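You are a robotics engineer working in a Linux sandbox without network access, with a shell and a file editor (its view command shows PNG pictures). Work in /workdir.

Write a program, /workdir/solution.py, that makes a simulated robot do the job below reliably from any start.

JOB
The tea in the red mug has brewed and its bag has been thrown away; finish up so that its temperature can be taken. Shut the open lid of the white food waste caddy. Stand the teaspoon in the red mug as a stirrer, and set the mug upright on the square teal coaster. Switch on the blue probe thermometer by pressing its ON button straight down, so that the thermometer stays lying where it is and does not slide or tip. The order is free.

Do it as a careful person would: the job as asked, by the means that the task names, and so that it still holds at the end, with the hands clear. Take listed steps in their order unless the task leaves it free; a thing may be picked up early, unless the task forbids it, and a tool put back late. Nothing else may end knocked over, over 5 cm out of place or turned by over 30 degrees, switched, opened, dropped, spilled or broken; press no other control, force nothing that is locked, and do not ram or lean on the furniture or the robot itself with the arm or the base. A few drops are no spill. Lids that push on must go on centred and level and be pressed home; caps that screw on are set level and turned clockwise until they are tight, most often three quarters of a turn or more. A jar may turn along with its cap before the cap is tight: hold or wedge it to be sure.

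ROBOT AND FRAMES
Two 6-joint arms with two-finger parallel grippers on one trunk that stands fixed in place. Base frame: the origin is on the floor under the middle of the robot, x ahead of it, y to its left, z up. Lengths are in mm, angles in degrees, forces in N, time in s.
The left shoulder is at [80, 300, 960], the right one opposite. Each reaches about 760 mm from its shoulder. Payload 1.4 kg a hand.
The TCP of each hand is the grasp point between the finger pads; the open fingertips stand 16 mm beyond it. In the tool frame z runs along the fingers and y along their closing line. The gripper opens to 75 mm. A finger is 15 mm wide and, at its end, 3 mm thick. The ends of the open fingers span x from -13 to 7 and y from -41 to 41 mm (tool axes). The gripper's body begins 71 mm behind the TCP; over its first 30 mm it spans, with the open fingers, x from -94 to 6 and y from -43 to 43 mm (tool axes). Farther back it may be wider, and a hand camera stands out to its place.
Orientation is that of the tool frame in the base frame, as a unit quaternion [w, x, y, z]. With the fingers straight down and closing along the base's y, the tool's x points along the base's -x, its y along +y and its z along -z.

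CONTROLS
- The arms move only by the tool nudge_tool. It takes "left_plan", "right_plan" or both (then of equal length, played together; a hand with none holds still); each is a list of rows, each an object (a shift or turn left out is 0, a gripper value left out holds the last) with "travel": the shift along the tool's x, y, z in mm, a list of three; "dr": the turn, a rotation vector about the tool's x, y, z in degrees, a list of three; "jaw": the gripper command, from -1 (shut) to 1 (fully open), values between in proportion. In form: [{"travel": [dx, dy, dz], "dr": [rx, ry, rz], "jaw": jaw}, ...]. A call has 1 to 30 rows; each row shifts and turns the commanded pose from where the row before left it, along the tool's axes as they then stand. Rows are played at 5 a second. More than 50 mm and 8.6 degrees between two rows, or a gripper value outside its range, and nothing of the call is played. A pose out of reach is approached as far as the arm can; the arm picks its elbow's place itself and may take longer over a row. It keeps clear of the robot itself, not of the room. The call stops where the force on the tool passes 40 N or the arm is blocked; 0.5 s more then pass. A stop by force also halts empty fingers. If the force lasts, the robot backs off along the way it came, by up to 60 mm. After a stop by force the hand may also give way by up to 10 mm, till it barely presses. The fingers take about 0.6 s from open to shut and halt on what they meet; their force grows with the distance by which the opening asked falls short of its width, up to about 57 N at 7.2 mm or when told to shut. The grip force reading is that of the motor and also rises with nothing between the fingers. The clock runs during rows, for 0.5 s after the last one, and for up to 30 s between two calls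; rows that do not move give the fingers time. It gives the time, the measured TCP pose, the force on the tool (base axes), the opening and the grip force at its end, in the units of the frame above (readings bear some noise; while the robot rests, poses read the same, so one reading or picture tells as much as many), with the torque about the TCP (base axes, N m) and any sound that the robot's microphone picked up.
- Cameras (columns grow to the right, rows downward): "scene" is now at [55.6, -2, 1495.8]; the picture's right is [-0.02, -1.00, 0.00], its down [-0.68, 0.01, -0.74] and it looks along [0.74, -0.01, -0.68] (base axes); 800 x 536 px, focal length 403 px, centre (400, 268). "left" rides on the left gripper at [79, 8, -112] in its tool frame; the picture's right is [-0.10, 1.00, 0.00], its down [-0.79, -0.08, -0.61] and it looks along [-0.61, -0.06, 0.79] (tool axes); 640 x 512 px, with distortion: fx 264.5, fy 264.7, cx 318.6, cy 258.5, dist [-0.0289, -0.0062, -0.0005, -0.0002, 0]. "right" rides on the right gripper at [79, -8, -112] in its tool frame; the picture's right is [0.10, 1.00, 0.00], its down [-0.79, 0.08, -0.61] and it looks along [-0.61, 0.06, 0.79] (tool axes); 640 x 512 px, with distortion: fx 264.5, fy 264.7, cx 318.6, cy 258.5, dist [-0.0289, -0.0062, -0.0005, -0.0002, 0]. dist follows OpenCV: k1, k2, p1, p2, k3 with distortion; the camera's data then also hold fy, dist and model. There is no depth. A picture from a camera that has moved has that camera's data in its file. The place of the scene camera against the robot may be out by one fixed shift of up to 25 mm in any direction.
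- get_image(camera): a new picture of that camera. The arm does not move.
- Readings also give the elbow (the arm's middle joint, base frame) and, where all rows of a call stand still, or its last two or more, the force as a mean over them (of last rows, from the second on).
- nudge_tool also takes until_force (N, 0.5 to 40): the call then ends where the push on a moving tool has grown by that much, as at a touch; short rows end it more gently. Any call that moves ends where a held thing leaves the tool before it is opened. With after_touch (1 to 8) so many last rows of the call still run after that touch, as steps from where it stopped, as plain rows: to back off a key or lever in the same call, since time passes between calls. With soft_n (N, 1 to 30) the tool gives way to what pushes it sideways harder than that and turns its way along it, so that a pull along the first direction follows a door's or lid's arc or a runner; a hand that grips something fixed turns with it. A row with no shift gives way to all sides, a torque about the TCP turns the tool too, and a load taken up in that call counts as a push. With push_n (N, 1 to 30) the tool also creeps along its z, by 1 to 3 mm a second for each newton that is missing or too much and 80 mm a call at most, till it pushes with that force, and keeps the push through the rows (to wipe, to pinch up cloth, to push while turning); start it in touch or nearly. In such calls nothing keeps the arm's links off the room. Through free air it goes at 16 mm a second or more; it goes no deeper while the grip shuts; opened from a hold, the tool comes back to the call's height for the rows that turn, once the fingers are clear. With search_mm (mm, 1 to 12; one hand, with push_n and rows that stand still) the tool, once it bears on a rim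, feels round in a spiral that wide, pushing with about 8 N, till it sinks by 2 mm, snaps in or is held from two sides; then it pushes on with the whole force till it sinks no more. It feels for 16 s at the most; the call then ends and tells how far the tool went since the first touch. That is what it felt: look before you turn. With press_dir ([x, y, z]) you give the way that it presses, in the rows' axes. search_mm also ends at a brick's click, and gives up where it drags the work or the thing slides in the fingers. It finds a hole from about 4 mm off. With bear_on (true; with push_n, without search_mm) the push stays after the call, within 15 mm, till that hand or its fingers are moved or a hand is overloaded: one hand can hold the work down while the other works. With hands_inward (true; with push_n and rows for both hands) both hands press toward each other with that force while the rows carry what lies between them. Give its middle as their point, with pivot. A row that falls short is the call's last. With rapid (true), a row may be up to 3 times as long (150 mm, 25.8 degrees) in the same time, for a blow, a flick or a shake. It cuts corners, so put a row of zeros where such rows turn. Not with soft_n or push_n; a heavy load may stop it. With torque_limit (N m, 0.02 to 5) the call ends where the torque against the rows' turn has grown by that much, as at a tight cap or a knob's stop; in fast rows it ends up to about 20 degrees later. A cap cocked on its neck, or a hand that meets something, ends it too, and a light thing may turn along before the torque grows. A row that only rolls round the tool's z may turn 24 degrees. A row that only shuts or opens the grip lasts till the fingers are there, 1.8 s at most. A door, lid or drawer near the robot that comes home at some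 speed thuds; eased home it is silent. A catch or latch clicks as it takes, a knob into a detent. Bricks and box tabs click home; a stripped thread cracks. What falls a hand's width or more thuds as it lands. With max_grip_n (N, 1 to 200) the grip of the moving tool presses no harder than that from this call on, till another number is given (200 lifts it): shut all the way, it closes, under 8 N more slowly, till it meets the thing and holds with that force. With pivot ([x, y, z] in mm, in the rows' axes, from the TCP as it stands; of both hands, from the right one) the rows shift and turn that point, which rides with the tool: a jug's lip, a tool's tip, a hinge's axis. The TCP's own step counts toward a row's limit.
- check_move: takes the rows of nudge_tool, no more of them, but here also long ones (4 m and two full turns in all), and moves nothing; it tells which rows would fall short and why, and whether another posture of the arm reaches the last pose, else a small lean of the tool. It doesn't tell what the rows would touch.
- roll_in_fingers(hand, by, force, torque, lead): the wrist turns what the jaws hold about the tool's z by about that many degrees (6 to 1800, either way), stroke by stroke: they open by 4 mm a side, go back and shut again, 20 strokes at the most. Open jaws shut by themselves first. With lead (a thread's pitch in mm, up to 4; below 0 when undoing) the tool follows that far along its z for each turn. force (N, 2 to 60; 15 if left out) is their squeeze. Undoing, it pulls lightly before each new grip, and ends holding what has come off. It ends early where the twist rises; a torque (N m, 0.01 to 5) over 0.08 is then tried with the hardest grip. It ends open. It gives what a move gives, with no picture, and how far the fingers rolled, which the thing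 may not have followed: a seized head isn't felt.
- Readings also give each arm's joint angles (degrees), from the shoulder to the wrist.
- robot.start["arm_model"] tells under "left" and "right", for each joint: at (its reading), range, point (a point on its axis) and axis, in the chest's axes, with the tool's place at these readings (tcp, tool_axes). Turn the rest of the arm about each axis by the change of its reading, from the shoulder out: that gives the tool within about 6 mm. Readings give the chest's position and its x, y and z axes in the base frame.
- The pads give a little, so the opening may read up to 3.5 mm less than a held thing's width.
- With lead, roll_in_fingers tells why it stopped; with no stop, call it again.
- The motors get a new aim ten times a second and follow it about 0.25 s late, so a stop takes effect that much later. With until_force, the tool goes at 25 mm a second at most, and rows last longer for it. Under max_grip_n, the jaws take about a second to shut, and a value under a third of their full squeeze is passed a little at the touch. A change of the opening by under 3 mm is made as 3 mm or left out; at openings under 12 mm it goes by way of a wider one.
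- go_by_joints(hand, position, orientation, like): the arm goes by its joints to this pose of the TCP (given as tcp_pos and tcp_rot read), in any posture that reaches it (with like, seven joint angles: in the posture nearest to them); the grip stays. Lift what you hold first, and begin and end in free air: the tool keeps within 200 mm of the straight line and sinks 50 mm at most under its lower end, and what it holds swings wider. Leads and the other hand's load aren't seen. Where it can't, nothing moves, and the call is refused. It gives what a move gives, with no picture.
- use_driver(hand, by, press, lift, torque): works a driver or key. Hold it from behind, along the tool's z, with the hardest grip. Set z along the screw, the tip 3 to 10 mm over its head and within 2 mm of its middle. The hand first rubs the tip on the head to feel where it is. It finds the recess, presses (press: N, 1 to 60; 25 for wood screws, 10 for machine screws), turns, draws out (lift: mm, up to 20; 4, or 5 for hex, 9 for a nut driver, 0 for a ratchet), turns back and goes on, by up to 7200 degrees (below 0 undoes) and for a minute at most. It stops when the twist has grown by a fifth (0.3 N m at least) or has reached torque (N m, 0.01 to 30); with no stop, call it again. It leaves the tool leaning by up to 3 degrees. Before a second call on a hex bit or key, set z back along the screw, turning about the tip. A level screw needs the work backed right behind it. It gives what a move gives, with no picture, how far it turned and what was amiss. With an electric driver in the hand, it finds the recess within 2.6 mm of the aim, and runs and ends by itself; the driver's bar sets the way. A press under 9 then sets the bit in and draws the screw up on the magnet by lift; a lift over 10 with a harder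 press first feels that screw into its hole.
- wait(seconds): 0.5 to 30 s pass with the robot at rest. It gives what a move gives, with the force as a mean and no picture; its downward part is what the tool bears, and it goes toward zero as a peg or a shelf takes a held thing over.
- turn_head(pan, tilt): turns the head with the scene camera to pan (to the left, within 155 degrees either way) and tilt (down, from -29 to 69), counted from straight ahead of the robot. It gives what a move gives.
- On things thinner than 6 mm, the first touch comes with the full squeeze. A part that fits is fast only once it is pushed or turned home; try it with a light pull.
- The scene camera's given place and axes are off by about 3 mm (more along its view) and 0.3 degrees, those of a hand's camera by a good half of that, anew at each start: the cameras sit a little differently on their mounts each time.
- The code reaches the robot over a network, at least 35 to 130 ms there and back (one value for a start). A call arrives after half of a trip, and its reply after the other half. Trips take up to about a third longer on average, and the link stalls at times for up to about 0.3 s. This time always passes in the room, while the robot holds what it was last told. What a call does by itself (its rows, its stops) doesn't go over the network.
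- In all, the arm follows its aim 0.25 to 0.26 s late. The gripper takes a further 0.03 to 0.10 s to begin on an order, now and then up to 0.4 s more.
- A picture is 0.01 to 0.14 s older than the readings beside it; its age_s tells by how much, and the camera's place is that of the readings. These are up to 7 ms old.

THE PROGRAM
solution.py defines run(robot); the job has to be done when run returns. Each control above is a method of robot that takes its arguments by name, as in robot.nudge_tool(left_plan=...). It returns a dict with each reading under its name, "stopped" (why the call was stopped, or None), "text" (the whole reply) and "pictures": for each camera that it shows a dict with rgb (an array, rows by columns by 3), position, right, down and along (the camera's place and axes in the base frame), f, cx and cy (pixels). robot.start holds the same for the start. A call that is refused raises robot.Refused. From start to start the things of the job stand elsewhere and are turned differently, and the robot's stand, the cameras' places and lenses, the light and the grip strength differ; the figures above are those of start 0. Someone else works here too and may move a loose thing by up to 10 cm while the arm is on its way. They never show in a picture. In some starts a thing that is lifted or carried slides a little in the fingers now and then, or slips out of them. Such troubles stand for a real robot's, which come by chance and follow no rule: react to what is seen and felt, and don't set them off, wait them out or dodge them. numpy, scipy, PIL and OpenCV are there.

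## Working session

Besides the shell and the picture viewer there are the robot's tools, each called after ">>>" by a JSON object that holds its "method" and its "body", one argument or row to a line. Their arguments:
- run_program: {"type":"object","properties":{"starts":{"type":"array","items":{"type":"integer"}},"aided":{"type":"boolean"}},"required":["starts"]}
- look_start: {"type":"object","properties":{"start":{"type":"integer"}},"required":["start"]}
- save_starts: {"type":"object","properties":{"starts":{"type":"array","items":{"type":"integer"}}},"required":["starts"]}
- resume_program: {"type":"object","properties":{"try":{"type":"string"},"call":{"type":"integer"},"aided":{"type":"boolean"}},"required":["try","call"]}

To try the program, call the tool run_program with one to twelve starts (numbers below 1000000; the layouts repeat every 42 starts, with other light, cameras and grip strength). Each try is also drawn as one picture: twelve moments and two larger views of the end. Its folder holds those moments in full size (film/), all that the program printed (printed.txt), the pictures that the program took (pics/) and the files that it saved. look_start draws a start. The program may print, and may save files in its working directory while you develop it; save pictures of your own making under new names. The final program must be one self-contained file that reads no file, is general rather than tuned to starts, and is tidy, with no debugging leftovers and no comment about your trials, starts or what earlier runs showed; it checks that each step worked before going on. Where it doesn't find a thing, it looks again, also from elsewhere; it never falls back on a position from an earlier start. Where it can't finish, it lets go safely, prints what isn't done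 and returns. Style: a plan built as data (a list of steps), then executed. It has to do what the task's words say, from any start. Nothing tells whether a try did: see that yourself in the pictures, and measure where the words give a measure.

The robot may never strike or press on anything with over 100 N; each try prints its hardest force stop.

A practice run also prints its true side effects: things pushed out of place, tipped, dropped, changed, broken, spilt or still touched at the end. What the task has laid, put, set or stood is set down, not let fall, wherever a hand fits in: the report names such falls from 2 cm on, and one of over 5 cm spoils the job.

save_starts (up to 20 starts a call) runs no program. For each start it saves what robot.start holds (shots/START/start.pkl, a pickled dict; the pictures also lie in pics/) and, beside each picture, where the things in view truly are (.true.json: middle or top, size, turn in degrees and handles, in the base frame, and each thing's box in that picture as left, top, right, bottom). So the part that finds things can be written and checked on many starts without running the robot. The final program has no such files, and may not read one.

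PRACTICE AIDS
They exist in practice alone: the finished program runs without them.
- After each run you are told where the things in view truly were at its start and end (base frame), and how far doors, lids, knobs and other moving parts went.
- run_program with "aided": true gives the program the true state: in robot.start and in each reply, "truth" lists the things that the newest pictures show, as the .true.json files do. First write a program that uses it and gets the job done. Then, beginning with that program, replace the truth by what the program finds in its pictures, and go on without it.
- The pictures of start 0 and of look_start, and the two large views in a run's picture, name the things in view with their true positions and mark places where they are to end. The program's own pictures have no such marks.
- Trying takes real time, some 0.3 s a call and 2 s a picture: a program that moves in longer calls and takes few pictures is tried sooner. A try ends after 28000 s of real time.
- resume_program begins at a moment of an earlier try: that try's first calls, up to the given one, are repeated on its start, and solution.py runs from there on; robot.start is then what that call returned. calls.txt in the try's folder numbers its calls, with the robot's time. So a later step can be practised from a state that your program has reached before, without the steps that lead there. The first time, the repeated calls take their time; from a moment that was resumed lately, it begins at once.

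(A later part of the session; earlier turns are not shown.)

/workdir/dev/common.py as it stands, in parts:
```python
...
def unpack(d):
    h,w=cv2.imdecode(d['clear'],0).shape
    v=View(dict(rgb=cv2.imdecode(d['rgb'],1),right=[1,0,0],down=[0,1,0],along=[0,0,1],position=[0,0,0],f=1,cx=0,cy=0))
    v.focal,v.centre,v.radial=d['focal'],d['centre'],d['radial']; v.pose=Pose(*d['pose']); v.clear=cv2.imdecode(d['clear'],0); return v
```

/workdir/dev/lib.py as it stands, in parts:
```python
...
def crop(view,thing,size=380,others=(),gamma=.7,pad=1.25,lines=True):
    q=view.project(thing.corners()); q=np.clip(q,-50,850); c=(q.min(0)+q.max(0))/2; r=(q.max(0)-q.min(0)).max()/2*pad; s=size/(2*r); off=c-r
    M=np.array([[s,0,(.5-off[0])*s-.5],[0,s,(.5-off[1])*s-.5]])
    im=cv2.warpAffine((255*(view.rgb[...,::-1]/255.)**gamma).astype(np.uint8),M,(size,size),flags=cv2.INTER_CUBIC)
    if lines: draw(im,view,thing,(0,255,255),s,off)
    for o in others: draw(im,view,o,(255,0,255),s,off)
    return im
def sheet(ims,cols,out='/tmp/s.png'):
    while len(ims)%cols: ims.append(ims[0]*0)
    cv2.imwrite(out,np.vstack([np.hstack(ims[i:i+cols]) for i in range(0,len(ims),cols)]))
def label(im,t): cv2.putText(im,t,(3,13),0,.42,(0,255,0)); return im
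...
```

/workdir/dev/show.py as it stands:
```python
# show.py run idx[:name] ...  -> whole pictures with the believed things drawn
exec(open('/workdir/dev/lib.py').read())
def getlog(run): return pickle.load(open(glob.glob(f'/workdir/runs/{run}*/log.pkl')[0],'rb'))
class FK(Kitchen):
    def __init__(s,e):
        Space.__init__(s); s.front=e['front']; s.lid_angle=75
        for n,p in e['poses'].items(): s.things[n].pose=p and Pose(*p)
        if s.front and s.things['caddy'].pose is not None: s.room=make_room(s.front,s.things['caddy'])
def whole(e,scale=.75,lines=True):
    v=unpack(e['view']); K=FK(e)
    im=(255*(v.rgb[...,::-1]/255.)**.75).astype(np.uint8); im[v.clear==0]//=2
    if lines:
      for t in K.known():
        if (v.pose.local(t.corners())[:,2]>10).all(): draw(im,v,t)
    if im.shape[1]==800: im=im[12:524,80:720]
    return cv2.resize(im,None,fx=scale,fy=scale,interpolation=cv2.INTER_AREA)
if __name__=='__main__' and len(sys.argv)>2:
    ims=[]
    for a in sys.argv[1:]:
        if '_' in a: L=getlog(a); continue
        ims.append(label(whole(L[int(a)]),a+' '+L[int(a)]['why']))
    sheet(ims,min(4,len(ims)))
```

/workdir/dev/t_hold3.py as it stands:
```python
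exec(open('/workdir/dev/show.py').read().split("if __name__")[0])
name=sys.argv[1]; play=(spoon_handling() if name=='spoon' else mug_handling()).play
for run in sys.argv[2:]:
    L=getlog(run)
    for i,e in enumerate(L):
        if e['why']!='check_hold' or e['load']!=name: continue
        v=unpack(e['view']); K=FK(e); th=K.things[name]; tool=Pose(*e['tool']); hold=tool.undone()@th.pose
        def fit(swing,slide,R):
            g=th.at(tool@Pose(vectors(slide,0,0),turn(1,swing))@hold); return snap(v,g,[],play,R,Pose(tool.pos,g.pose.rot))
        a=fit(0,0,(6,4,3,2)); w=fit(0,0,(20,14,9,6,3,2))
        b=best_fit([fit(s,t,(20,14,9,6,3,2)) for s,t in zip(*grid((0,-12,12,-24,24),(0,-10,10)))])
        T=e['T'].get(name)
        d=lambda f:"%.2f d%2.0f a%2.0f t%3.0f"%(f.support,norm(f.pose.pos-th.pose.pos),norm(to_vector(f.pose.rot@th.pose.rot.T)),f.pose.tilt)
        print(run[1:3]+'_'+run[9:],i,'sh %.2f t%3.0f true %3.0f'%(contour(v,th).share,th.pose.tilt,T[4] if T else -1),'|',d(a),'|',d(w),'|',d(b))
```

>>> {"method": "run_program", "body": {
  "starts": [22,0,7,4,28,20],
  "aided": true
}}

```text
start 22: the program ran to its end; ended at 1092 s after 399 calls; force stops 0; side effects: none; picture: runs/018_start22/film.png
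truly, at the start (base frame, mm): caddy lid middle [758.0, 350.0, 1155.0], turned to 75.0 degrees (shut 0.0, open 75.0); probe thermometer button middle [430.0, -108.0, 918.0], slid to -0.0 (shut 0.0, open 3.0); teaspoon middle [600.0, 119.0, 905.0], turned -168.0 degrees; mug middle [728.0, 167.0, 946.0], turned 93.0 degrees; coaster middle [743.0, -64.0, 903.0], turned -55.0 degrees; probe thermometer middle [491.0, -40.0, 908.0], turned 48.0 degrees; food waste caddy middle [710.0, 350.0, 1008.0], turned -90.0 degrees
truly, at the end (base frame, mm): caddy lid middle [710.0, 349.0, 1145.0], turned to -0.0 degrees (shut 0.0, open 75.0); probe thermometer button middle [430.0, -108.0, 918.0], slid to -0.0 (shut 0.0, open 3.0); teaspoon middle [746.0, -54.0, 967.0], turned 19.0 degrees; mug middle [740.0, -44.0, 952.0], turned 150.0 degrees; coaster middle [745.0, -68.0, 903.0], turned -56.0 degrees; probe thermometer middle [491.0, -40.0, 908.0], turned 48.0 degrees; cleaning cloth middle [571.0, 665.0, 906.0], its own corners [[543.0, 792.0, 904.0], [508.0, 556.0, 904.0], [511.0, 555.0, 906.0], [545.0, 789.0, 906.0]], 56% lying open
truly, parts that move: caddy lid turns from 0 (shut) to 75 (open) degrees: 75 at the start, -0 to 75 on the way, -0 at the end; probe thermometer button slides from 0 (shut) to 3 (open) mm: -0 at the start, -0 to 3 on the way, -0 at the end; end cupboard door turns from 0 (shut) to 105 (open) degrees: 0 at the start, 0 to 0 on the way, 0 at the end; pedal bin lid turns from 0 (shut) to 80 (open) degrees: -0 at the start, -0 to -0 on the way, -0 at the end
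 246 While trying to set the mug on the coaster: no grasp takes the mug where it has to go
 263 While trying to set the mug on the coaster: no grasp takes the mug where it has to go
 281 While trying to set the mug on the coaster: no grasp takes the mug where it has to go
 298 While trying to set the mug on the coaster: no grasp takes the mug where it has to go
 574 While trying to stand the teaspoon in the mug: cannot get a close view of the spoon
 602 While trying to stand the teaspoon in the mug: what looked like the spoon does not from near by
 691 While trying to stand the teaspoon in the mug: cannot find the spoon
 782 While trying to stand the teaspoon in the mug: cannot find the spoon
 850 While trying to set the mug on the coaster: no grasp takes the mug where it has to go
 870 While trying to set the mug on the coaster: no grasp takes the mug where it has to go
 984 While trying to stand the teaspoon in the mug: cannot find the spoon
1053 While trying to stand the teaspoon in the mug: cannot get a close view of the spoon
1070 While trying to stand the teaspoon in the mug: what looked like the spoon does not from near by
1092 The job is done.

start 0: the program ran to its end; ended at 323 s after 169 calls; force stops 0; side effects: none; picture: runs/018_start0/film.png
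truly, at the start (base frame, mm): caddy lid middle [708.0, 200.0, 1155.0], turned to 75.0 degrees (shut 0.0, open 75.0); teaspoon middle [402.0, 82.0, 905.0], turned 111.0 degrees; mug middle [643.0, -1.0, 946.0], turned -178.0 degrees; coaster middle [537.0, -219.0, 903.0], turned 155.0 degrees; probe thermometer middle [427.0, -207.0, 908.0], turned 81.0 degrees; cleaning cloth middle [521.0, 515.0, 906.0], its own corners [[493.0, 642.0, 904.0], [458.0, 406.0, 904.0], [461.0, 405.0, 906.0], [495.0, 639.0, 906.0]], 56% lying open; food waste caddy middle [660.0, 200.0, 1008.0], turned -90.0 degrees; dishwasher door middle [430.0, 450.0, 520.0], turned to -0.0 degrees (shut 0.0, open 88.0); end cupboard door middle [409.0, -137.0, 511.0], turned to 0.0 degrees (shut 0.0, open 105.0)
truly, at the end (base frame, mm): caddy lid middle [660.0, 200.0, 1145.0], turned to 0.2 degrees (shut 0.0, open 75.0); probe thermometer button middle [412.0, -297.0, 918.0], slid to -0.0 (shut 0.0, open 3.0); teaspoon middle [561.0, -204.0, 975.0], turned -142.0 degrees; mug middle [527.0, -230.0, 952.0], turned -150.0 degrees; coaster middle [538.0, -219.0, 903.0], turned 155.0 degrees; probe thermometer middle [427.0, -207.0, 908.0], turned 81.0 degrees; cleaning cloth middle [521.0, 515.0, 906.0], its own corners [[493.0, 642.0, 904.0], [458.0, 406.0, 904.0], [461.0, 405.0, 906.0], [495.0, 639.0, 906.0]], 56% lying open
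truly, parts that move: caddy lid turns from 0 (shut) to 75 (open) degrees: 75 at the start, -0 to 75 on the way, 0.2 at the end; dishwasher door turns from 0 (shut) to 88 (open) degrees: -0 at the start, -0 to -0 on the way, -0 at the end; end cupboard door turns from 0 (shut) to 105 (open) degrees: 0 at the start, 0 to 0 on the way, 0 at the end; probe thermometer button slides from 0 (shut) to 3 (open) mm: -0 at the start, -0 to 3 on the way, -0 at the end
 323 The job is done.

start 7: the program ran to its end; ended at 388 s after 184 calls; force stops 0; side effects: none; picture: runs/018_start7/film.png
truly, at the start (base frame, mm): caddy lid middle [758.0, 250.0, 1155.0], turned to 75.0 degrees (shut 0.0, open 75.0); probe thermometer button middle [538.0, -48.0, 918.0], slid to -0.0 (shut 0.0, open 3.0); teaspoon middle [453.0, 20.0, 905.0], turned 120.0 degrees; mug middle [710.0, 94.0, 946.0], turned -176.0 degrees; coaster middle [699.0, -172.0, 903.0], turned 59.0 degrees; probe thermometer middle [541.0, -139.0, 908.0], turned -88.0 degrees; cleaning cloth middle [571.0, 565.0, 906.0], its own corners [[543.0, 692.0, 904.0], [508.0, 456.0, 904.0], [511.0, 455.0, 906.0], [545.0, 689.0, 906.0]], 56% lying open; food waste caddy middle [710.0, 250.0, 1008.0], turned -90.0 degrees
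truly, at the end (base frame, mm): caddy lid middle [710.0, 250.0, 1145.0], turned to -0.0 degrees (shut 0.0, open 75.0); probe thermometer button middle [538.0, -48.0, 918.0], slid to -0.0 (shut 0.0, open 3.0); teaspoon middle [719.0, -163.0, 976.0], turned -149.0 degrees; mug middle [706.0, -162.0, 952.0], turned 69.0 degrees; coaster middle [700.0, -172.0, 903.0], turned 59.0 degrees; probe thermometer middle [541.0, -139.0, 908.0], turned -88.0 degrees; cleaning cloth middle [571.0, 565.0, 906.0], its own corners [[543.0, 692.0, 904.0], [508.0, 456.0, 904.0], [511.0, 455.0, 906.0], [545.0, 689.0, 906.0]], 56% lying open
truly, parts that move: caddy lid turns from 0 (shut) to 75 (open) degrees: 75 at the start, -0 to 75 on the way, -0 at the end; probe thermometer button slides from 0 (shut) to 3 (open) mm: -0 at the start, -0 to 2.6 on the way, -0 at the end; end cupboard door turns from 0 (shut) to 105 (open) degrees: 0 at the start, 0 to 0 on the way, 0 at the end
 387 The job is done.

start 4: the program ran to its end; ended at 384 s after 184 calls; force stops 0; side effects: none; picture: runs/018_start4/film.png
truly, at the start (base frame, mm): caddy lid middle [708.0, 200.0, 1155.0], turned to 75.0 degrees (shut 0.0, open 75.0); probe thermometer button middle [448.0, -229.0, 918.0], slid to -0.0 (shut 0.0, open 3.0); teaspoon middle [433.0, -21.0, 905.0], turned -150.0 degrees; mug middle [684.0, 20.0, 946.0], turned 161.0 degrees; coaster middle [636.0, -284.0, 903.0], turned 78.0 degrees; probe thermometer middle [481.0, -314.0, 908.0], turned -68.0 degrees; cleaning cloth middle [521.0, 515.0, 906.0], its own corners [[493.0, 642.0, 904.0], [458.0, 406.0, 904.0], [461.0, 405.0, 906.0], [495.0, 639.0, 906.0]], 56% lying open; food waste caddy middle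 [660.0, 200.0, 1008.0], turned -90.0 degrees; dishwasher door middle [430.0, 450.0, 520.0], turned to -0.0 degrees (shut 0.0, open 88.0); end cupboard door middle [409.0, -137.0, 511.0], turned to 0.0 degrees (shut 0.0, open 105.0)
truly, at the end (base frame, mm): caddy lid middle [659.0, 200.0, 1145.0], turned to -0.0 degrees (shut 0.0, open 75.0); probe thermometer button middle [448.0, -229.0, 918.0], slid to -0.0 (shut 0.0, open 3.0); teaspoon middle [651.0, -271.0, 971.0], turned -161.0 degrees; mug middle [648.0, -268.0, 952.0], turned 54.0 degrees; coaster middle [637.0, -284.0, 903.0], turned 78.0 degrees; probe thermometer middle [481.0, -314.0, 908.0], turned -68.0 degrees; cleaning cloth middle [521.0, 515.0, 906.0], its own corners [[493.0, 642.0, 904.0], [458.0, 406.0, 904.0], [461.0, 405.0, 906.0], [495.0, 639.0, 906.0]], 56% lying open
truly, parts that move: caddy lid turns from 0 (shut) to 75 (open) degrees: 75 at the start, -0 to 75 on the way, -0 at the end; probe thermometer button slides from 0 (shut) to 3 (open) mm: -0 at the start, -0 to 3 on the way, -0 at the end; dishwasher door turns from 0 (shut) to 88 (open) degrees: -0 at the start, -0 to -0 on the way, -0 at the end; end cupboard door turns from 0 (shut) to 105 (open) degrees: 0 at the start, 0 to 0 on the way, 0 at the end
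 165 While trying to set the mug on the coaster: the left arm was stopped (stopped in row 2 (left hand): the held thing left the tool; the commanded pose is now the measured one)
 384 The job is done.

start 28: the program ran to its end; ended at 523 s after 204 calls; force stops 0; side effects: none; picture: runs/018_start28/film.png
truly, at the start (base frame, mm): caddy lid middle [708.0, 200.0, 1155.0], turned to 75.0 degrees (shut 0.0, open 75.0); probe thermometer button middle [444.0, -232.0, 918.0], slid to -0.0 (shut 0.0, open 3.0); teaspoon middle [490.0, 139.0, 905.0], turned 110.0 degrees; mug middle [640.0, 18.0, 946.0], turned -125.0 degrees; coaster middle [639.0, -176.0, 903.0], turned -55.0 degrees; probe thermometer middle [472.0, -319.0, 908.0], turned -72.0 degrees; cleaning cloth middle [521.0, 515.0, 906.0], its own corners [[493.0, 642.0, 904.0], [458.0, 406.0, 904.0], [461.0, 405.0, 906.0], [495.0, 639.0, 906.0]], 56% lying open; food waste caddy middle [660.0, 200.0, 1008.0], turned -90.0 degrees; dishwasher door middle [430.0, 450.0, 520.0], turned to -0.0 degrees (shut 0.0, open 88.0); end cupboard door middle [409.0, -137.0, 511.0], turned to 0.0 degrees (shut 0.0, open 105.0)
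truly, at the end (base frame, mm): caddy lid middle [659.0, 200.0, 1145.0], turned to -0.0 degrees (shut 0.0, open 75.0); probe thermometer button middle [444.0, -232.0, 918.0], slid to -0.0 (shut 0.0, open 3.0); teaspoon middle [645.0, -188.0, 971.0], turned 109.0 degrees; mug middle [622.0, -169.0, 952.0], turned 173.0 degrees; coaster middle [639.0, -184.0, 903.0], turned -55.0 degrees; probe thermometer middle [472.0, -319.0, 908.0], turned -72.0 degrees; cleaning cloth middle [521.0, 515.0, 906.0], its own corners [[493.0, 642.0, 904.0], [458.0, 406.0, 904.0], [461.0, 405.0, 906.0], [495.0, 639.0, 906.0]], 56% lying open
truly, parts that move: caddy lid turns from 0 (shut) to 75 (open) degrees: 75 at the start, -0 to 75 on the way, -0 at the end; probe thermometer button slides from 0 (shut) to 3 (open) mm: -0 at the start, -0 to 3 on the way, -0 at the end; dishwasher door turns from 0 (shut) to 88 (open) degrees: -0 at the start, -0 to -0 on the way, -0 at the end; end cupboard door turns from 0 (shut) to 105 (open) degrees: 0 at the start, 0 to 0 on the way, 0 at the end
 141 While trying to set the mug on the coaster: the mug is not where it was
 177 While trying to set the mug on the coaster: the mug is not where it was
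 213 While trying to set the mug on the coaster: the mug is not where it was
 248 While trying to set the mug on the coaster: the mug is not where it was
 372 While trying to set the mug on the coaster: the mug is not where it was
 408 While trying to set the mug on the coaster: the mug is not where it was
 443 While trying to set the mug on the coaster: the mug is not where it was
 521 The job is done.

start 20: the program ran to its end; ended at 318 s after 137 calls; force stops 0; side effects: none; picture: runs/018_start20/film.png
truly, at the start (base frame, mm): caddy lid middle [708.0, 250.0, 1155.0], turned to 75.0 degrees (shut 0.0, open 75.0); probe thermometer button middle [540.0, -201.0, 918.0], slid to -0.0 (shut 0.0, open 3.0); teaspoon middle [403.0, 17.0, 905.0], turned 117.0 degrees; mug middle [559.0, 33.0, 946.0], turned -28.0 degrees; coaster middle [674.0, -124.0, 903.0], turned -42.0 degrees; probe thermometer middle [451.0, -179.0, 908.0], turned 166.0 degrees; cleaning cloth middle [521.0, 565.0, 906.0], its own corners [[493.0, 692.0, 904.0], [458.0, 456.0, 904.0], [461.0, 455.0, 906.0], [495.0, 689.0, 906.0]], 56% lying open; food waste caddy middle [660.0, 250.0, 1008.0], turned -90.0 degrees; dishwasher door middle [430.0, 500.0, 520.0], turned to -0.0 degrees (shut 0.0, open 88.0); end cupboard door middle [409.0, -87.0, 511.0], turned to 0.0 degrees (shut 0.0, open 105.0)
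truly, at the end (base frame, mm): caddy lid middle [660.0, 250.0, 1145.0], turned to 0.0 degrees (shut 0.0, open 75.0); probe thermometer button middle [540.0, -201.0, 918.0], slid to -0.0 (shut 0.0, open 3.0); teaspoon middle [657.0, -127.0, 973.0], turned 43.0 degrees; mug middle [676.0, -135.0, 952.0], turned -82.0 degrees; coaster middle [674.0, -124.0, 903.0], turned -42.0 degrees; probe thermometer middle [451.0, -179.0, 908.0], turned 166.0 degrees; cleaning cloth middle [521.0, 565.0, 906.0], its own corners [[493.0, 692.0, 904.0], [458.0, 456.0, 904.0], [461.0, 455.0, 906.0], [495.0, 689.0, 906.0]], 56% lying open
truly, parts that move: caddy lid turns from 0 (shut) to 75 (open) degrees: 75 at the start, -0 to 75 on the way, 0 at the end; probe thermometer button slides from 0 (shut) to 3 (open) mm: -0 at the start, -0 to 3 on the way, -0 at the end; dishwasher door turns from 0 (shut) to 88 (open) degrees: -0 at the start, -0 to -0 on the way, -0 at the end; end cupboard door turns from 0 (shut) to 105 (open) degrees: 0 at the start, 0 to 0 on the way, 0 at the end
 318 The job is done.
```

```bash
cd /workdir; grep -v "^ *[0-9]* *heard" runs/018_start22/trace.txt | cut -c1-170 | head -100
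```

```text
  31 align [  9.7 -14.2   5.7] [array([-4.3,  2.8,  0.3]), array([ 2.4, -0.9, -0.7])] [array([ 2.5,  2.5, -0.3]), array([-1.6, -0.5, -3.3])]
  54   #13 inspect caddy r sup 0.84 dz 1 moved 8 err [3, 10, 0] yaw 2 tilt 0/0
  54   lid 75.5 sup 0.84 true 75.0
  54 EASIEST ['lid', 'caddy'] left p94
  67   #14 lid track 0.72 [-12.  -19.    4.3]
  98   #16 inspect caddy r sup 0.82 dz -0 moved 1 err [3, 9, 0] yaw 3 tilt 0/0
  98   lid 0.5 sup 0.81 true -0.0
 111   #18 inspect spoon l sup 0.91 dz 9 moved 7 err [-4, -2, 0] yaw -1 tilt 0/0
 124   #20 inspect coaster r sup 0.96 dz -1 moved 8 err [4, 3, 0] yaw 0 tilt 0/0
 135   #21 inspect mug l sup 0.89 dz -6 moved 7 err [2, -7, 0] yaw -3 tilt 0/0
 135   handle err [2, -7, 0] yaw -5 tilt 0/0
 135 MOVE mug left at [-29.  17.  89.] p66 open 32 lifts False -> [609. 210. 900.] yaw 140 p66 final False
 144   #22 track mug l sup 0.80 dz 2 moved 5 err [-3, -5, 0] yaw -5 tilt 0/0
 152   #23 hold w 8.8 sup 0.72 shift [-1.  3. -0.] turn [2. 1. 4.] z 904 err [-3, -9, 6] yaw -4 tilt 2/2
 158   #24 hold w 8.8 sup 0.83 shift [-1. -0.  0.] turn [-0.  0.  1.] z 904 err [-3, -6, 7] yaw -4 tilt 2/3
 183   #27 inspect coaster r sup 0.95 dz -0 moved 1 err [3, 4, 0] yaw 0 tilt 0/0
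 193   #28 inspect mug l sup 0.79 dz -0 moved 4 err [-1, -5, 0] yaw 0 tilt 0/0
 193   handle err [-1, -5, 0] yaw -2 tilt 0/0
 193 MOVE mug left at [60. -0. 77.] p72 open 40 lifts True -> [746. -60. 906.] yaw 150 p72 final True
 203   #29 track mug l sup 0.74 dz -1 moved 1 err [-1, -5, 0] yaw -2 tilt 0/0
 215   #30 hold w 10.3 sup 0.64 shift [ 2.  1. -1.] turn [-0.  2. -1.] z 915 err [0, -7, 5] yaw -2 tilt 2/1
 223   #31 hold w 10.3 sup 0.75 shift [ 8. -1. -6.] turn [-0. -5. -0.] z 924 err [-8, -7, 21] yaw -1 tilt 5/10
 239   #33 glance mug S sup 0.93 dz -7 moved 22 err [7, -5, 0] yaw -1 tilt 0/0
 246   #34 inspect mug r sup 0.85 dz 1 moved 10 err [7, 5, 0] yaw -0 tilt 0/0
 246   #34 mug_is_on_coaster coaster S sup 0.95 dz -1 moved 7 err [3, 1, 0] yaw 0 tilt 0/0
 246   handle err [7, 5, 0] yaw -2 tilt 0/0
 246 NOPLAN mug
 246 NOPLAN mug
 246 NOPLAN mug
While trying to set the mug on the coaster: no grasp takes the mug where it has to go
 263   #36 inspect mug r sup 0.85 dz 0 moved 1 err [6, 4, 0] yaw 59 tilt 0/0
 263   #36 mug_is_on_coaster coaster S sup 0.95 dz -2 moved 3 err [2, 1, 0] yaw 0 tilt 0/0
 263   handle err [6, 4, 0] yaw -2 tilt 0/0
 263 NOPLAN mug
 263 NOPLAN mug
 263 NOPLAN mug
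While trying to set the mug on the coaster: no grasp takes the mug where it has to go
 281   #38 inspect mug r sup 0.83 dz -0 moved 2 err [7, 5, 0] yaw -0 tilt 0/0
 281   #38 mug_is_on_coaster coaster S sup 0.96 dz -1 moved 3 err [3, 1, 0] yaw -0 tilt 0/0
 281   handle err [7, 5, 0] yaw -2 tilt 0/0
 281 NOPLAN mug
 281 NOPLAN mug
 281 NOPLAN mug
While trying to set the mug on the coaster: no grasp takes the mug where it has to go
 298   #40 inspect mug r sup 0.85 dz -0 moved 0 err [7, 5, 0] yaw -0 tilt 0/0
 298   #40 mug_is_on_coaster coaster S sup 0.95 dz -1 moved 3 err [3, 2, 0] yaw 0 tilt 0/0
 298   handle err [7, 5, 0] yaw -2 tilt 0/0
 298 NOPLAN mug
 298 NOPLAN mug
 298 NOPLAN mug
While trying to set the mug on the coaster: no grasp takes the mug where it has to go
 316   #42 inspect spoon l sup 0.96 dz 5 moved 2 err [-5, -2, 0] yaw -1 tilt 0/0
 316 MOVE spoon left at [-4. -0. 15.] p40 open 30 lifts True -> [474.  90. 900.] yaw 80 p40 final False
 326   #43 track spoon l sup 0.85 dz -1 moved 4 err [-7, -6, 0] yaw -0 tilt 0/0
 338   #44 hold w 8.1 sup 0.92 shift [-0.  0.  1.] turn [0. 3. 0.] z 930 err [-9, -5, 2] yaw 1 tilt 3/1
 346   #45 hold w 8.1 sup 0.57 shift [0. 0. 0.] turn [0. 0. 0.] z 927 err [-5, 3, 1] yaw 0 tilt 0/2
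 368   #48 inspect spoon l sup 0.97 dz -0 moved 10 err [-8, -4, 0] yaw 0 tilt 0/0
 368 MOVE spoon right at [-47.   0.  16.] p30 open 30 lifts True -> [ 474. -210.  900.] yaw 80 p30 final False
 381   #49 track spoon r sup 0.89 dz 3 moved 9 err [0, 1, 0] yaw 1 tilt 0/0
 390   #50 hold w 11.4 sup 0.00 shift [0. 0. 0.] turn [0. 0. 0.] z 927 err [-1, -2, -1] yaw -0 tilt 0/1
 397   #51 hold w 11.4 sup 0.00 shift [0. 0. 0.] turn [0. 0. 0.] z 925 err [2, -5, -4] yaw -0 tilt 1/1
 416   #54 inspect spoon r sup 0.96 dz -6 moved 4 err [4, -2, 0] yaw 1 tilt 0/0
 416 MOVE spoon right at [-46.   0.  16.] p20 open 30 lifts True -> [764. -49. 978.] yaw 20 p86 final True
 421   #55 track spoon r sup 0.88 dz -1 moved 4 err [0, -5, 0] yaw 0 tilt 0/0
 434   #56 hold w 11.2 sup 0.96 shift [ 5.  2. -2.] turn [0. 0. 0.] z 923 err [1, -2, -1] yaw 1 tilt 1/1
 443   #57 hold w 11.5 sup 0.68 shift [ 0.  0. -1.] turn [-0. -1. -0.] z 1076 err [6, 1, 73] yaw 2 tilt 105/105
 462   #60 stirrer 0.20
 470   #61 inspect mug r sup 0.79 dz 0 moved 3 err [7, 8, 0] yaw -3 tilt 0/0
 470   #61 stirrer 0.44
 483   #62 inspect mug l sup 0.82 dz -1 moved 16 err [-1, -6, 0] yaw -0 tilt 0/0
 483   #62 stirrer 0.24
 533   #68 glance spoon S sup 0.66 dz -0 moved 0 err [-68, -317, -11] yaw 101 tilt 0/128
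 551   #70 glance spoon S sup 0.60 dz -6 moved 19 err [-78, -333, -11] yaw 124 tilt 0/128
 574   #73 inspect spoon r sup 0.69 dz 3 moved 73 err [-14, -297, -11] yaw 170 tilt 0/128
While trying to stand the teaspoon in the mug: cannot get a close view of the spoon
 602   #77 inspect spoon r sup 0.70 dz -5 moved 22 err [7, -292, -11] yaw 165 tilt 0/128
While trying to stand the teaspoon in the mug: what looked like the spoon does not from near by
 610   #79 stirrer 0.20
 616   #80 inspect mug r sup 0.84 dz 2 moved 17 err [8, 8, 0] yaw -3 tilt 0/0
 616   #80 stirrer 0.53
 629   #81 inspect mug l sup 0.81 dz -1 moved 17 err [-1, -7, 0] yaw -0 tilt 0/0
 629   #81 stirrer 0.27
While trying to stand the teaspoon in the mug: cannot find the spoon
 698   #90 stirrer 0.25
 705   #91 inspect mug r sup 0.80 dz -1 moved 17 err [8, 8, 0] yaw -3 tilt 0/0
 705   #91 stirrer 0.50
 718   #92 inspect mug l sup 0.82 dz -1 moved 18 err [-1, -7, 0] yaw -0 tilt 0/0
 718   #92 stirrer 0.27
While trying to stand the teaspoon in the mug: cannot find the spoon
 789   #101 stirrer 0.23
 796   #102 inspect mug r sup 0.80 dz 0 moved 17 err [8, 8, 0] yaw -3 tilt 0/0
 796   #102 stirrer 0.56
 810   #104 inspect thermometer r sup 0.97 dz -2 moved 5 err [2, -2, 0] yaw 0 tilt 0/0
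 810 EASIEST ['thermometer', 'worktop'] right p8
 815   #105 track thermometer r sup 0.86 dz 2 moved 1 err [3, -1, 0] yaw 0 tilt 0/0
 827 PRESSED right p8 -2.0
 837   #107 inspect caddy l sup 0.89 dz -2 moved 5 err [0, 6, 0] yaw -1 tilt 0/0
 837   lid -1.3 sup 0.72 true -0.0
 850   #109 inspect mug r sup 0.84 dz 3 moved 3 err [7, 5, 0] yaw -1 tilt 0/0
 850   #109 mug_is_on_coaster coaster S sup 0.95 dz -1 moved 2 err [3, 2, 0] yaw 0 tilt 0/0
```

```bash
cd /workdir && grep -v "^ *[0-9]* *heard" runs/018_start28/trace.txt | cut -c1-170 | head -70; for s in 0 4 7 20; do echo == $s; grep -E "mug|coaster" runs/018_start$s/trace.txt | cut -c1-150 | head -16; done
```

```text
  30 align [-9.1  7.5  3.9] [array([ 3.9,  1.4, -4.6]), array([-2.1, -2.7, -1.8])] [array([ 1.1, -1.6, -0.5]), array([ 0.4, -0.6,  1.1])]
  54   #13 inspect caddy r sup 0.84 dz 3 moved 10 err [-2, 5, 0] yaw -0 tilt 0/0
  54   lid 75.4 sup 0.78 true 75.0
  54 EASIEST ['lid', 'caddy'] left p86
  66   #14 lid track 0.85 [ 1.6 -5.6  2.5]
  95   #16 inspect caddy r sup 0.80 dz -1 moved 1 err [-2, 6, 0] yaw 0 tilt 0/0
  95   lid 1.2 sup 0.83 true -0.0
 107   #18 inspect spoon l sup 0.98 dz 0 moved 2 err [6, -3, 0] yaw 0 tilt 0/0
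 117   #20 inspect coaster r sup 1.00 dz -6 moved 5 err [8, 3, 0] yaw 0 tilt 0/0
 127   #21 inspect mug l sup 0.85 dz -2 moved 7 err [12, -6, 0] yaw 4 tilt 0/0
 127   handle err [12, -6, 0] yaw 5 tilt 0/0
 127 MOVE mug right at [60. -0. 78.] p66 open 40 lifts True -> [ 647. -173.  906.] yaw 172 p66 final True
While trying to set the mug on the coaster: the mug is not where it was
 154   #24 inspect coaster r sup 1.00 dz 0 moved 0 err [8, 2, 0] yaw 0 tilt 0/0
 164   #25 inspect mug l sup 0.87 dz 3 moved 2 err [10, -6, 0] yaw 5 tilt 0/0
 164   handle err [10, -6, 0] yaw 5 tilt 0/0
 164 MOVE mug right at [60. -0. 78.] p66 open 40 lifts True -> [ 647. -174.  906.] yaw 172 p66 final True
While trying to set the mug on the coaster: the mug is not where it was
 190   #28 inspect coaster r sup 1.00 dz -0 moved 0 err [8, 2, 0] yaw 0 tilt 0/0
 200   #29 inspect mug l sup 0.88 dz -0 moved 1 err [10, -6, 0] yaw 5 tilt 0/0
 200   handle err [10, -6, 0] yaw 5 tilt 0/0
 200 MOVE mug right at [60. -0. 78.] p66 open 40 lifts True -> [ 647. -174.  906.] yaw 172 p66 final True
While trying to set the mug on the coaster: the mug is not where it was
 225   #32 inspect coaster r sup 1.00 dz 0 moved 0 err [8, 3, 0] yaw 0 tilt 0/0
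 236   #33 inspect mug l sup 0.87 dz 0 moved 0 err [10, -6, 0] yaw 5 tilt 0/0
 236   handle err [10, -6, 0] yaw 5 tilt 0/0
 236 MOVE mug right at [60. -0. 78.] p66 open 40 lifts True -> [ 647. -173.  906.] yaw 172 p66 final True
While trying to set the mug on the coaster: the mug is not where it was
 261   #36 inspect spoon l sup 0.98 dz -0 moved 1 err [5, -3, 0] yaw 0 tilt 0/0
 261 MOVE spoon left at [-42.  -0.  16.] p20 open 30 lifts True -> [676.  26. 964.] yaw 170 p86 final True
 266   #37 track spoon l sup 0.97 dz -3 moved 2 err [4, -4, 0] yaw -1 tilt 0/0
 278   #38 hold w 11.3 sup 0.94 shift [-0.  0. -1.] turn [ 0.  0. -0.] z 928 err [4, -2, 1] yaw -1 tilt 1/0
 283   #39 hold w 11.3 sup 0.77 shift [-0. -0. -0.] turn [0. 0. 0.] z 1072 err [9, 1, 67] yaw 2 tilt 66/66
 303   #42 stirrer 0.74
 309   #44 inspect thermometer r sup 0.97 dz -4 moved 3 err [7, -1, 0] yaw 0 tilt 0/0
 309 EASIEST ['thermometer', 'worktop'] right p8
 313   #45 track thermometer r sup 0.97 dz -0 moved 2 err [5, 0, 0] yaw 0 tilt 0/0
 330 PRESSED right p8 -2.0
 338   #47 inspect caddy l sup 0.92 dz 0 moved 12 err [8, -1, 0] yaw -1 tilt 0/0
 338   lid 0.2 sup 0.80 true -0.0
 348   #49 inspect coaster r sup 1.00 dz 4 moved 1 err [8, 2, 0] yaw 1 tilt 0/0
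 358   #50 inspect mug l sup 0.85 dz 3 moved 0 err [10, -6, 0] yaw 5 tilt 0/0
 358   handle err [10, -6, 0] yaw 5 tilt 0/0
 358 MOVE mug right at [60. -0. 78.] p66 open 40 lifts True -> [ 647. -174.  906.] yaw 172 p66 final True
While trying to set the mug on the coaster: the mug is not where it was
 385   #53 inspect coaster r sup 1.00 dz 0 moved 0 err [8, 3, 0] yaw 0 tilt 0/0
 395   #54 inspect mug l sup 0.85 dz -0 moved 1 err [10, -6, 0] yaw 5 tilt 0/0
 395   handle err [10, -6, 0] yaw 5 tilt 0/0
 395 MOVE mug right at [60. -0. 78.] p66 open 40 lifts True -> [ 647. -173.  906.] yaw 172 p66 final True
While trying to set the mug on the coaster: the mug is not where it was
 420   #57 inspect coaster r sup 1.00 dz 0 moved 0 err [8, 3, 0] yaw 1 tilt 0/0
 430   #58 inspect mug l sup 0.85 dz 0 moved 1 err [10, -5, 0] yaw 5 tilt 0/0
 430   handle err [10, -5, 0] yaw 5 tilt 0/0
 430 MOVE mug right at [60. -0. 78.] p66 open 40 lifts True -> [ 647. -173.  906.] yaw 172 p66 final True
While trying to set the mug on the coaster: the mug is not where it was
 455   #61 inspect coaster r sup 1.00 dz -0 moved 0 err [8, 3, 0] yaw 0 tilt 0/0
 465   #62 inspect mug l sup 0.85 dz -0 moved 0 err [10, -6, 0] yaw 5 tilt 0/0
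 465   handle err [10, -6, 0] yaw 5 tilt 0/0
 465 MOVE mug right at [60. -0. 78.] p66 open 40 lifts True -> [ 647. -173.  906.] yaw 172 p66 final True
 478   #63 track mug r sup 0.60 dz 7 moved 16 err [2, 8, 0] yaw 5 tilt 0/0
 488   #64 hold w 10.4 sup 0.61 shift [-6.  1. -1.] turn [ 1.  0. -0.] z 913 err [4, 9, 3] yaw 0 tilt 1/1
 496   #65 hold w 10.3 sup 0.72 shift [ 0. -1.  1.] turn [-1. -0.  0.] z 912 err [8, -1, 3] yaw -1 tilt 2/1
 516   #68 inspect mug r sup 0.76 dz -6 moved 6 err [11, 4, 0] yaw -0 tilt 0/0
 516   #68 mug_is_on_coaster coaster S sup 1.00 dz -3 moved 7 err [6, 3, 0] yaw 0 tilt 0/0
 521   #70 stirrer 0.77
The job is done.
 521 END 72 cpu 73 real 1305
== 0
 118   #20 inspect coaster r sup 1.00 dz -3 moved 5 err [-1, -3, 0] yaw 0 tilt 0/0
 128   #21 inspect mug l sup 0.84 dz 1 moved 3 err [4, 3, 0] yaw -1 tilt 0/0
 139   #22 inspect mug r sup 0.80 dz 2 moved 3 err [1, 3, 0] yaw -0 tilt 0/0
 139 MOVE mug right at [-9. 33. 89.] p66 open 32 lifts False -> [653. -30. 900.] yaw 180 p66 final False
 149   #23 track mug r sup 0.89 dz 2 moved 5 err [-4, 2, 0] yaw -2 tilt 0/0
 180   #27 glance mug S sup 0.88 dz -6 moved 21 err [6, 0, 0] yaw -1 tilt 0/0
 185   #28 inspect coaster r sup 1.00 dz -3 moved 0 err [-1, -3, 0] yaw 0 tilt 0/0
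 187   #29 inspect mug r sup 0.81 dz 1 moved 6 err [1, 2, 0] yaw -0 tilt 0/0
 187 MOVE mug right at [-11.  32.  83.] p58 open 32 lifts True -> [ 536. -222.  906.] yaw -150 p58 final True
 192   #30 track mug r sup 0.85 dz 3 moved 5 err [-4, 1, 0] yaw 1 tilt 0/0
 233   #35 inspect mug r sup 0.79 dz -2 moved 1 err [-1, -4, 0] yaw -0 tilt 0/0
 233   #35 mug_is_on_coaster coaster S sup 1.00 dz -5 moved 3 err [-2, -4, 0] yaw 0 tilt 0/0
== 4
 117   #20 inspect coaster r sup 1.00 dz -6 moved 7 err [0, 1, 0] yaw -0 tilt 0/0
 127   #21 inspect mug l sup 0.86 dz 2 moved 4 err [5, 1, 0] yaw -149 tilt 0/0
 139   #22 inspect mug r sup 0.86 dz 4 moved 3 err [2, 4, 0] yaw -3 tilt 0/0
 139 MOVE mug left at [60. -0. 78.] p66 open 40 lifts True -> [559. -30. 900.] yaw 120 p66 final False
 155   #23 track mug l sup 0.84 dz 3 moved 4 err [5, 1, 0] yaw -1 tilt 0/0
While trying to set the mug on the coaster: the left arm was stopped (stopped in row 2 (left hand): the held thing left the tool; the commanded pose i
 175   #24 glance mug S sup 0.92 dz -6 moved 16 err [8, 2, 0] yaw -3 tilt 0/0
 180   #25 inspect coaster r sup 1.00 dz -5 moved 0 err [0, 1, 0] yaw -0 tilt 0/0
 190   #26 inspect mug l sup 0.87 dz -2 moved 4 err [5, 1, 0] yaw 141 tilt 0/0
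 202   #27 inspect mug r sup 0.85 dz 6 moved 7 err [-2, 4, 0] yaw 68 tilt 0/0
 202 MOVE mug left at [60. -0. 78.] p66 open 40 lifts True -> [559. -30. 900.] yaw 120 p66 final False
 218   #28 track mug l sup 0.84 dz 2 moved 7 err [5, 0, 0] yaw 1 tilt 0/0
 257   #33 inspect coaster r sup 1.00 dz -6 moved 0 err [0, 1, 0] yaw -0 tilt 0/0
 260   #34 inspect mug r sup 0.89 dz 4 moved 5 err [-1, 0, 0] yaw -2 tilt 0/0
 260 MOVE mug right at [-28. -20.  78.] p50 open 32 lifts True -> [ 636. -283.  906.] yaw 53 p50 final True
 267   #35 track mug r sup 0.87 dz -2 moved 1 err [-1, -1, 0] yaw 0 tilt 0/0
== 7
 114   #20 inspect coaster r sup 1.00 dz -0 moved 3 err [3, -5, 0] yaw 0 tilt 0/0
 125   #21 inspect mug l sup 0.83 dz 1 moved 7 err [5, -6, 0] yaw -1 tilt 0/0
 125 MOVE mug left at [60. -0. 78.] p66 open 40 lifts True -> [609.  30. 900.] yaw 120 p66 final False
 133   #22 track mug l sup 0.73 dz 3 moved 5 err [4, -2, 0] yaw -0 tilt 0/0
 177   #27 inspect coaster r sup 1.00 dz 0 moved 0 err [4, -5, 0] yaw 0 tilt 0/0
 187   #28 inspect mug l sup 0.85 dz -7 moved 7 err [5, -4, 0] yaw -1 tilt 0/0
 187 MOVE mug right at [-34.  -2.  83.] p58 open 32 lifts True -> [ 703. -177.  906.] yaw 90 p58 final True
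 203   #29 track mug r sup 0.89 dz 3 moved 3 err [3, -3, 0] yaw 0 tilt 0/0
 245   #34 inspect mug r sup 0.87 dz -3 moved 6 err [5, -3, 0] yaw -1 tilt 0/0
 245   #34 mug_is_on_coaster coaster S sup 0.99 dz -3 moved 3 err [2, -4, 0] yaw 0 tilt 0/0
== 20
 125   #20 inspect coaster r sup 1.00 dz -5 moved 3 err [-2, -2, 0] yaw -0 tilt 0/0
 136   #21 inspect mug l sup 0.76 dz -2 moved 4 err [1, 4, 0] yaw 0 tilt 0/0
 144   #22 inspect mug l sup 0.81 dz -0 moved 5 err [3, 8, 0] yaw 1 tilt 0/0
 144 MOVE mug right at [-33.  -7.  83.] p58 open 32 lifts True -> [ 672. -126.  906.] yaw -83 p58 final True
 158   #23 track mug r sup 0.82 dz 2 moved 13 err [5, -5, 0] yaw 0 tilt 0/0
 204   #28 inspect mug r sup 0.83 dz -1 moved 3 err [0, -4, 0] yaw 2 tilt 0/0
 204   #28 mug_is_on_coaster coaster S sup 1.00 dz -2 moved 2 err [-3, -3, 0] yaw -0 tilt 0/0
 276   #37 inspect mug r sup 0.78 dz -5 moved 7 err [5, 1, 0] yaw -1 tilt 0/0
```

```bash
cd /workdir && cat > /tmp/a.py <<'E'
exec(open('/workdir/dev/show.py').read().split("if __name__")[0])
L=getlog('018_start28'); M=getlog('018_start22'); ims=[]
for e,t in ((L[22],'28 #22 '),(L[63],'28 #63'),(M[30],'22 #30'),(M[31],'22 #31')): ims.append(label(whole(e,.6),t+e['why']))
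for i in (60,61,62,80):
    e=M[i]; v=unpack(e['view']); K=FK(e); im=crop(v,K.things['mug'],384,pad=1.3,lines=False); ims.append(label(im[:307],f'22 #{i}'))
sheet(ims,4)
E
python /tmp/a.py; python dev/t_hold3.py mug 017_start0 017_start18 018_start22 018_start28 018_start7 018_start4 018_start0 016_start7 016_start22 016_start4 016_start29
```

```text
17_0 15 sh 0.53 t  0 true  10 | 0.79 d 8 a 6 t  7 | 0.77 d 8 a 7 t  7 | 0.81 d11 a19 t 19
17_0 16 sh 0.55 t  1 true  11 | 0.81 d 3 a 5 t  6 | 0.82 d 3 a 6 t  7 | 0.84 d 8 a19 t 19
17_0 17 sh 0.58 t  1 true  18 | 0.70 d 9 a 9 t  9 | 0.69 d10 a10 t 10 | 0.73 d12 a17 t 17
17_18 14 sh 0.84 t  0 true   1 | 0.77 d 2 a 2 t  2 | 0.77 d 2 a 2 t  2 | 0.79 d 3 a19 t  4
17_18 15 sh 0.85 t  2 true   2 | 0.77 d 1 a 1 t  2 | 0.77 d 1 a 1 t  2 | 0.78 d 3 a19 t  5
17_18 16 sh 0.84 t  0 true   1 | 0.73 d 1 a 1 t  1 | 0.74 d 1 a 1 t  0 | 0.74 d 2 a 1 t  2
17_18 19 sh 0.51 t  0 true   1 | 0.80 d 2 a 2 t  2 | 0.80 d 2 a 2 t  2 | 0.82 d 5 a22 t 22
17_18 20 sh 0.53 t  5 true   2 | 0.84 d 1 a 2 t  3 | 0.84 d 1 a 2 t  3 | 0.84 d 1 a 1 t  4
17_18 21 sh 0.52 t  0 true   2 | 0.77 d 0 a 1 t  1 | 0.77 d 0 a 1 t  1 | 0.80 d 7 a20 t 20
17_18 24 sh 0.50 t  0 true   1 | 0.86 d 9 a 1 t  1 | 0.87 d 9 a 1 t  1 | 0.88 d10 a 9 t  9
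17_18 25 sh 0.50 t  1 true   2 | 0.90 d 1 a 1 t  2 | 0.90 d 2 a 1 t  2 | 0.91 d 4 a 5 t  7
17_18 26 sh 0.50 t  1 true   1 | 0.87 d 1 a 0 t  1 | 0.87 d 1 a 0 t  1 | 0.88 d 3 a 4 t  5
18_22 23 sh 0.83 t  1 true   2 | 0.71 d 2 a 2 t  1 | 0.71 d 3 a 4 t  2 | 0.72 d 3 a 5 t  2
18_22 24 sh 0.83 t  2 true   3 | 0.83 d 2 a 1 t  3 | 0.83 d 1 a 1 t  2 | 0.83 d 1 a 1 t  2
18_22 30 sh 0.86 t  0 true   1 | 0.60 d 3 a 1 t  1 | 0.60 d 3 a 1 t  1 | 0.60 d 3 a 1 t  1
18_22 31 sh 0.85 t  1 true  10 | 0.74 d 9 a 6 t  5 | 0.75 d10 a 6 t  5 | 0.75 d10 a 6 t  5
18_28 64 sh 0.84 t  1 true   1 | 0.58 d 8 a 2 t  1 | 0.59 d 7 a 2 t  1 | 0.61 d 6 a19 t  2
18_28 65 sh 0.84 t  1 true   1 | 0.71 d 1 a 2 t  2 | 0.71 d 1 a 2 t  2 | 0.72 d 2 a 3 t  4
18_7 23 sh 0.84 t  0 true   0 | 0.70 d 5 a 1 t  1 | 0.70 d 5 a 1 t  1 | 0.71 d 2 a 4 t  3
18_7 24 sh 0.84 t  1 true   1 | 0.74 d 2 a 3 t  2 | 0.73 d 2 a 3 t  2 | 0.75 d 5 a 8 t  7
18_7 30 sh 0.90 t  0 true  14 | 0.29 d 9 a 6 t  3 | 0.87 d26 a17 t 16 | 0.89 d24 a16 t 14
18_7 31 sh 0.88 t  1 true  11 | 0.67 d 3 a 6 t  5 | 0.84 d 2 a12 t 11 | 0.85 d 2 a14 t 12
18_4 29 sh 0.83 t  0 true   0 | 0.69 d 1 a 1 t  1 | 0.68 d 1 a 1 t  1 | 0.71 d 2 a 3 t  3
18_4 30 sh 0.83 t  1 true   2 | 0.71 d 1 a 1 t  1 | 0.71 d 1 a 1 t  1 | 0.72 d 3 a 4 t  3
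18_4 36 sh 0.84 t  0 true   1 | 0.88 d 4 a 1 t  0 | 0.89 d 3 a 6 t  4 | 0.91 d 4 a10 t  3
18_4 37 sh 0.83 t  1 true   3 | 0.38 d 2 a 8 t  1 | 0.93 d10 a 5 t  4 | 0.93 d10 a 8 t  4
18_0 24 sh 0.92 t  1 true   3 | 0.51 d 3 a 3 t  2 | 0.84 d 2 a 8 t  2 | 0.84 d 2 a 8 t  2
18_0 25 sh 0.92 t  2 true   5 | 0.83 d 2 a 2 t  2 | 0.82 d 3 a 3 t  4 | 0.82 d 3 a 3 t  4
18_0 31 sh 0.91 t  0 true   7 | 0.66 d 4 a 3 t  2 | 0.83 d 9 a 6 t  5 | 0.84 d10 a 8 t  7
18_0 32 sh 0.92 t  1 true   6 | 0.67 d 4 a 3 t  3 | 0.88 d 7 a 8 t  5 | 0.88 d 7 a 8 t  5Traceback (most recent call last):
  File "/workdir/dev/t_hold3.py", line 7, in <module>
    v=unpack(e['view']); K=FK(e); th=K.things[name]; tool=Pose(*e['tool']); hold=tool.undone()@th.pose
                           ~~^^^
  File "<string>", line 7, in __init__
KeyError: 'stirrer'
```

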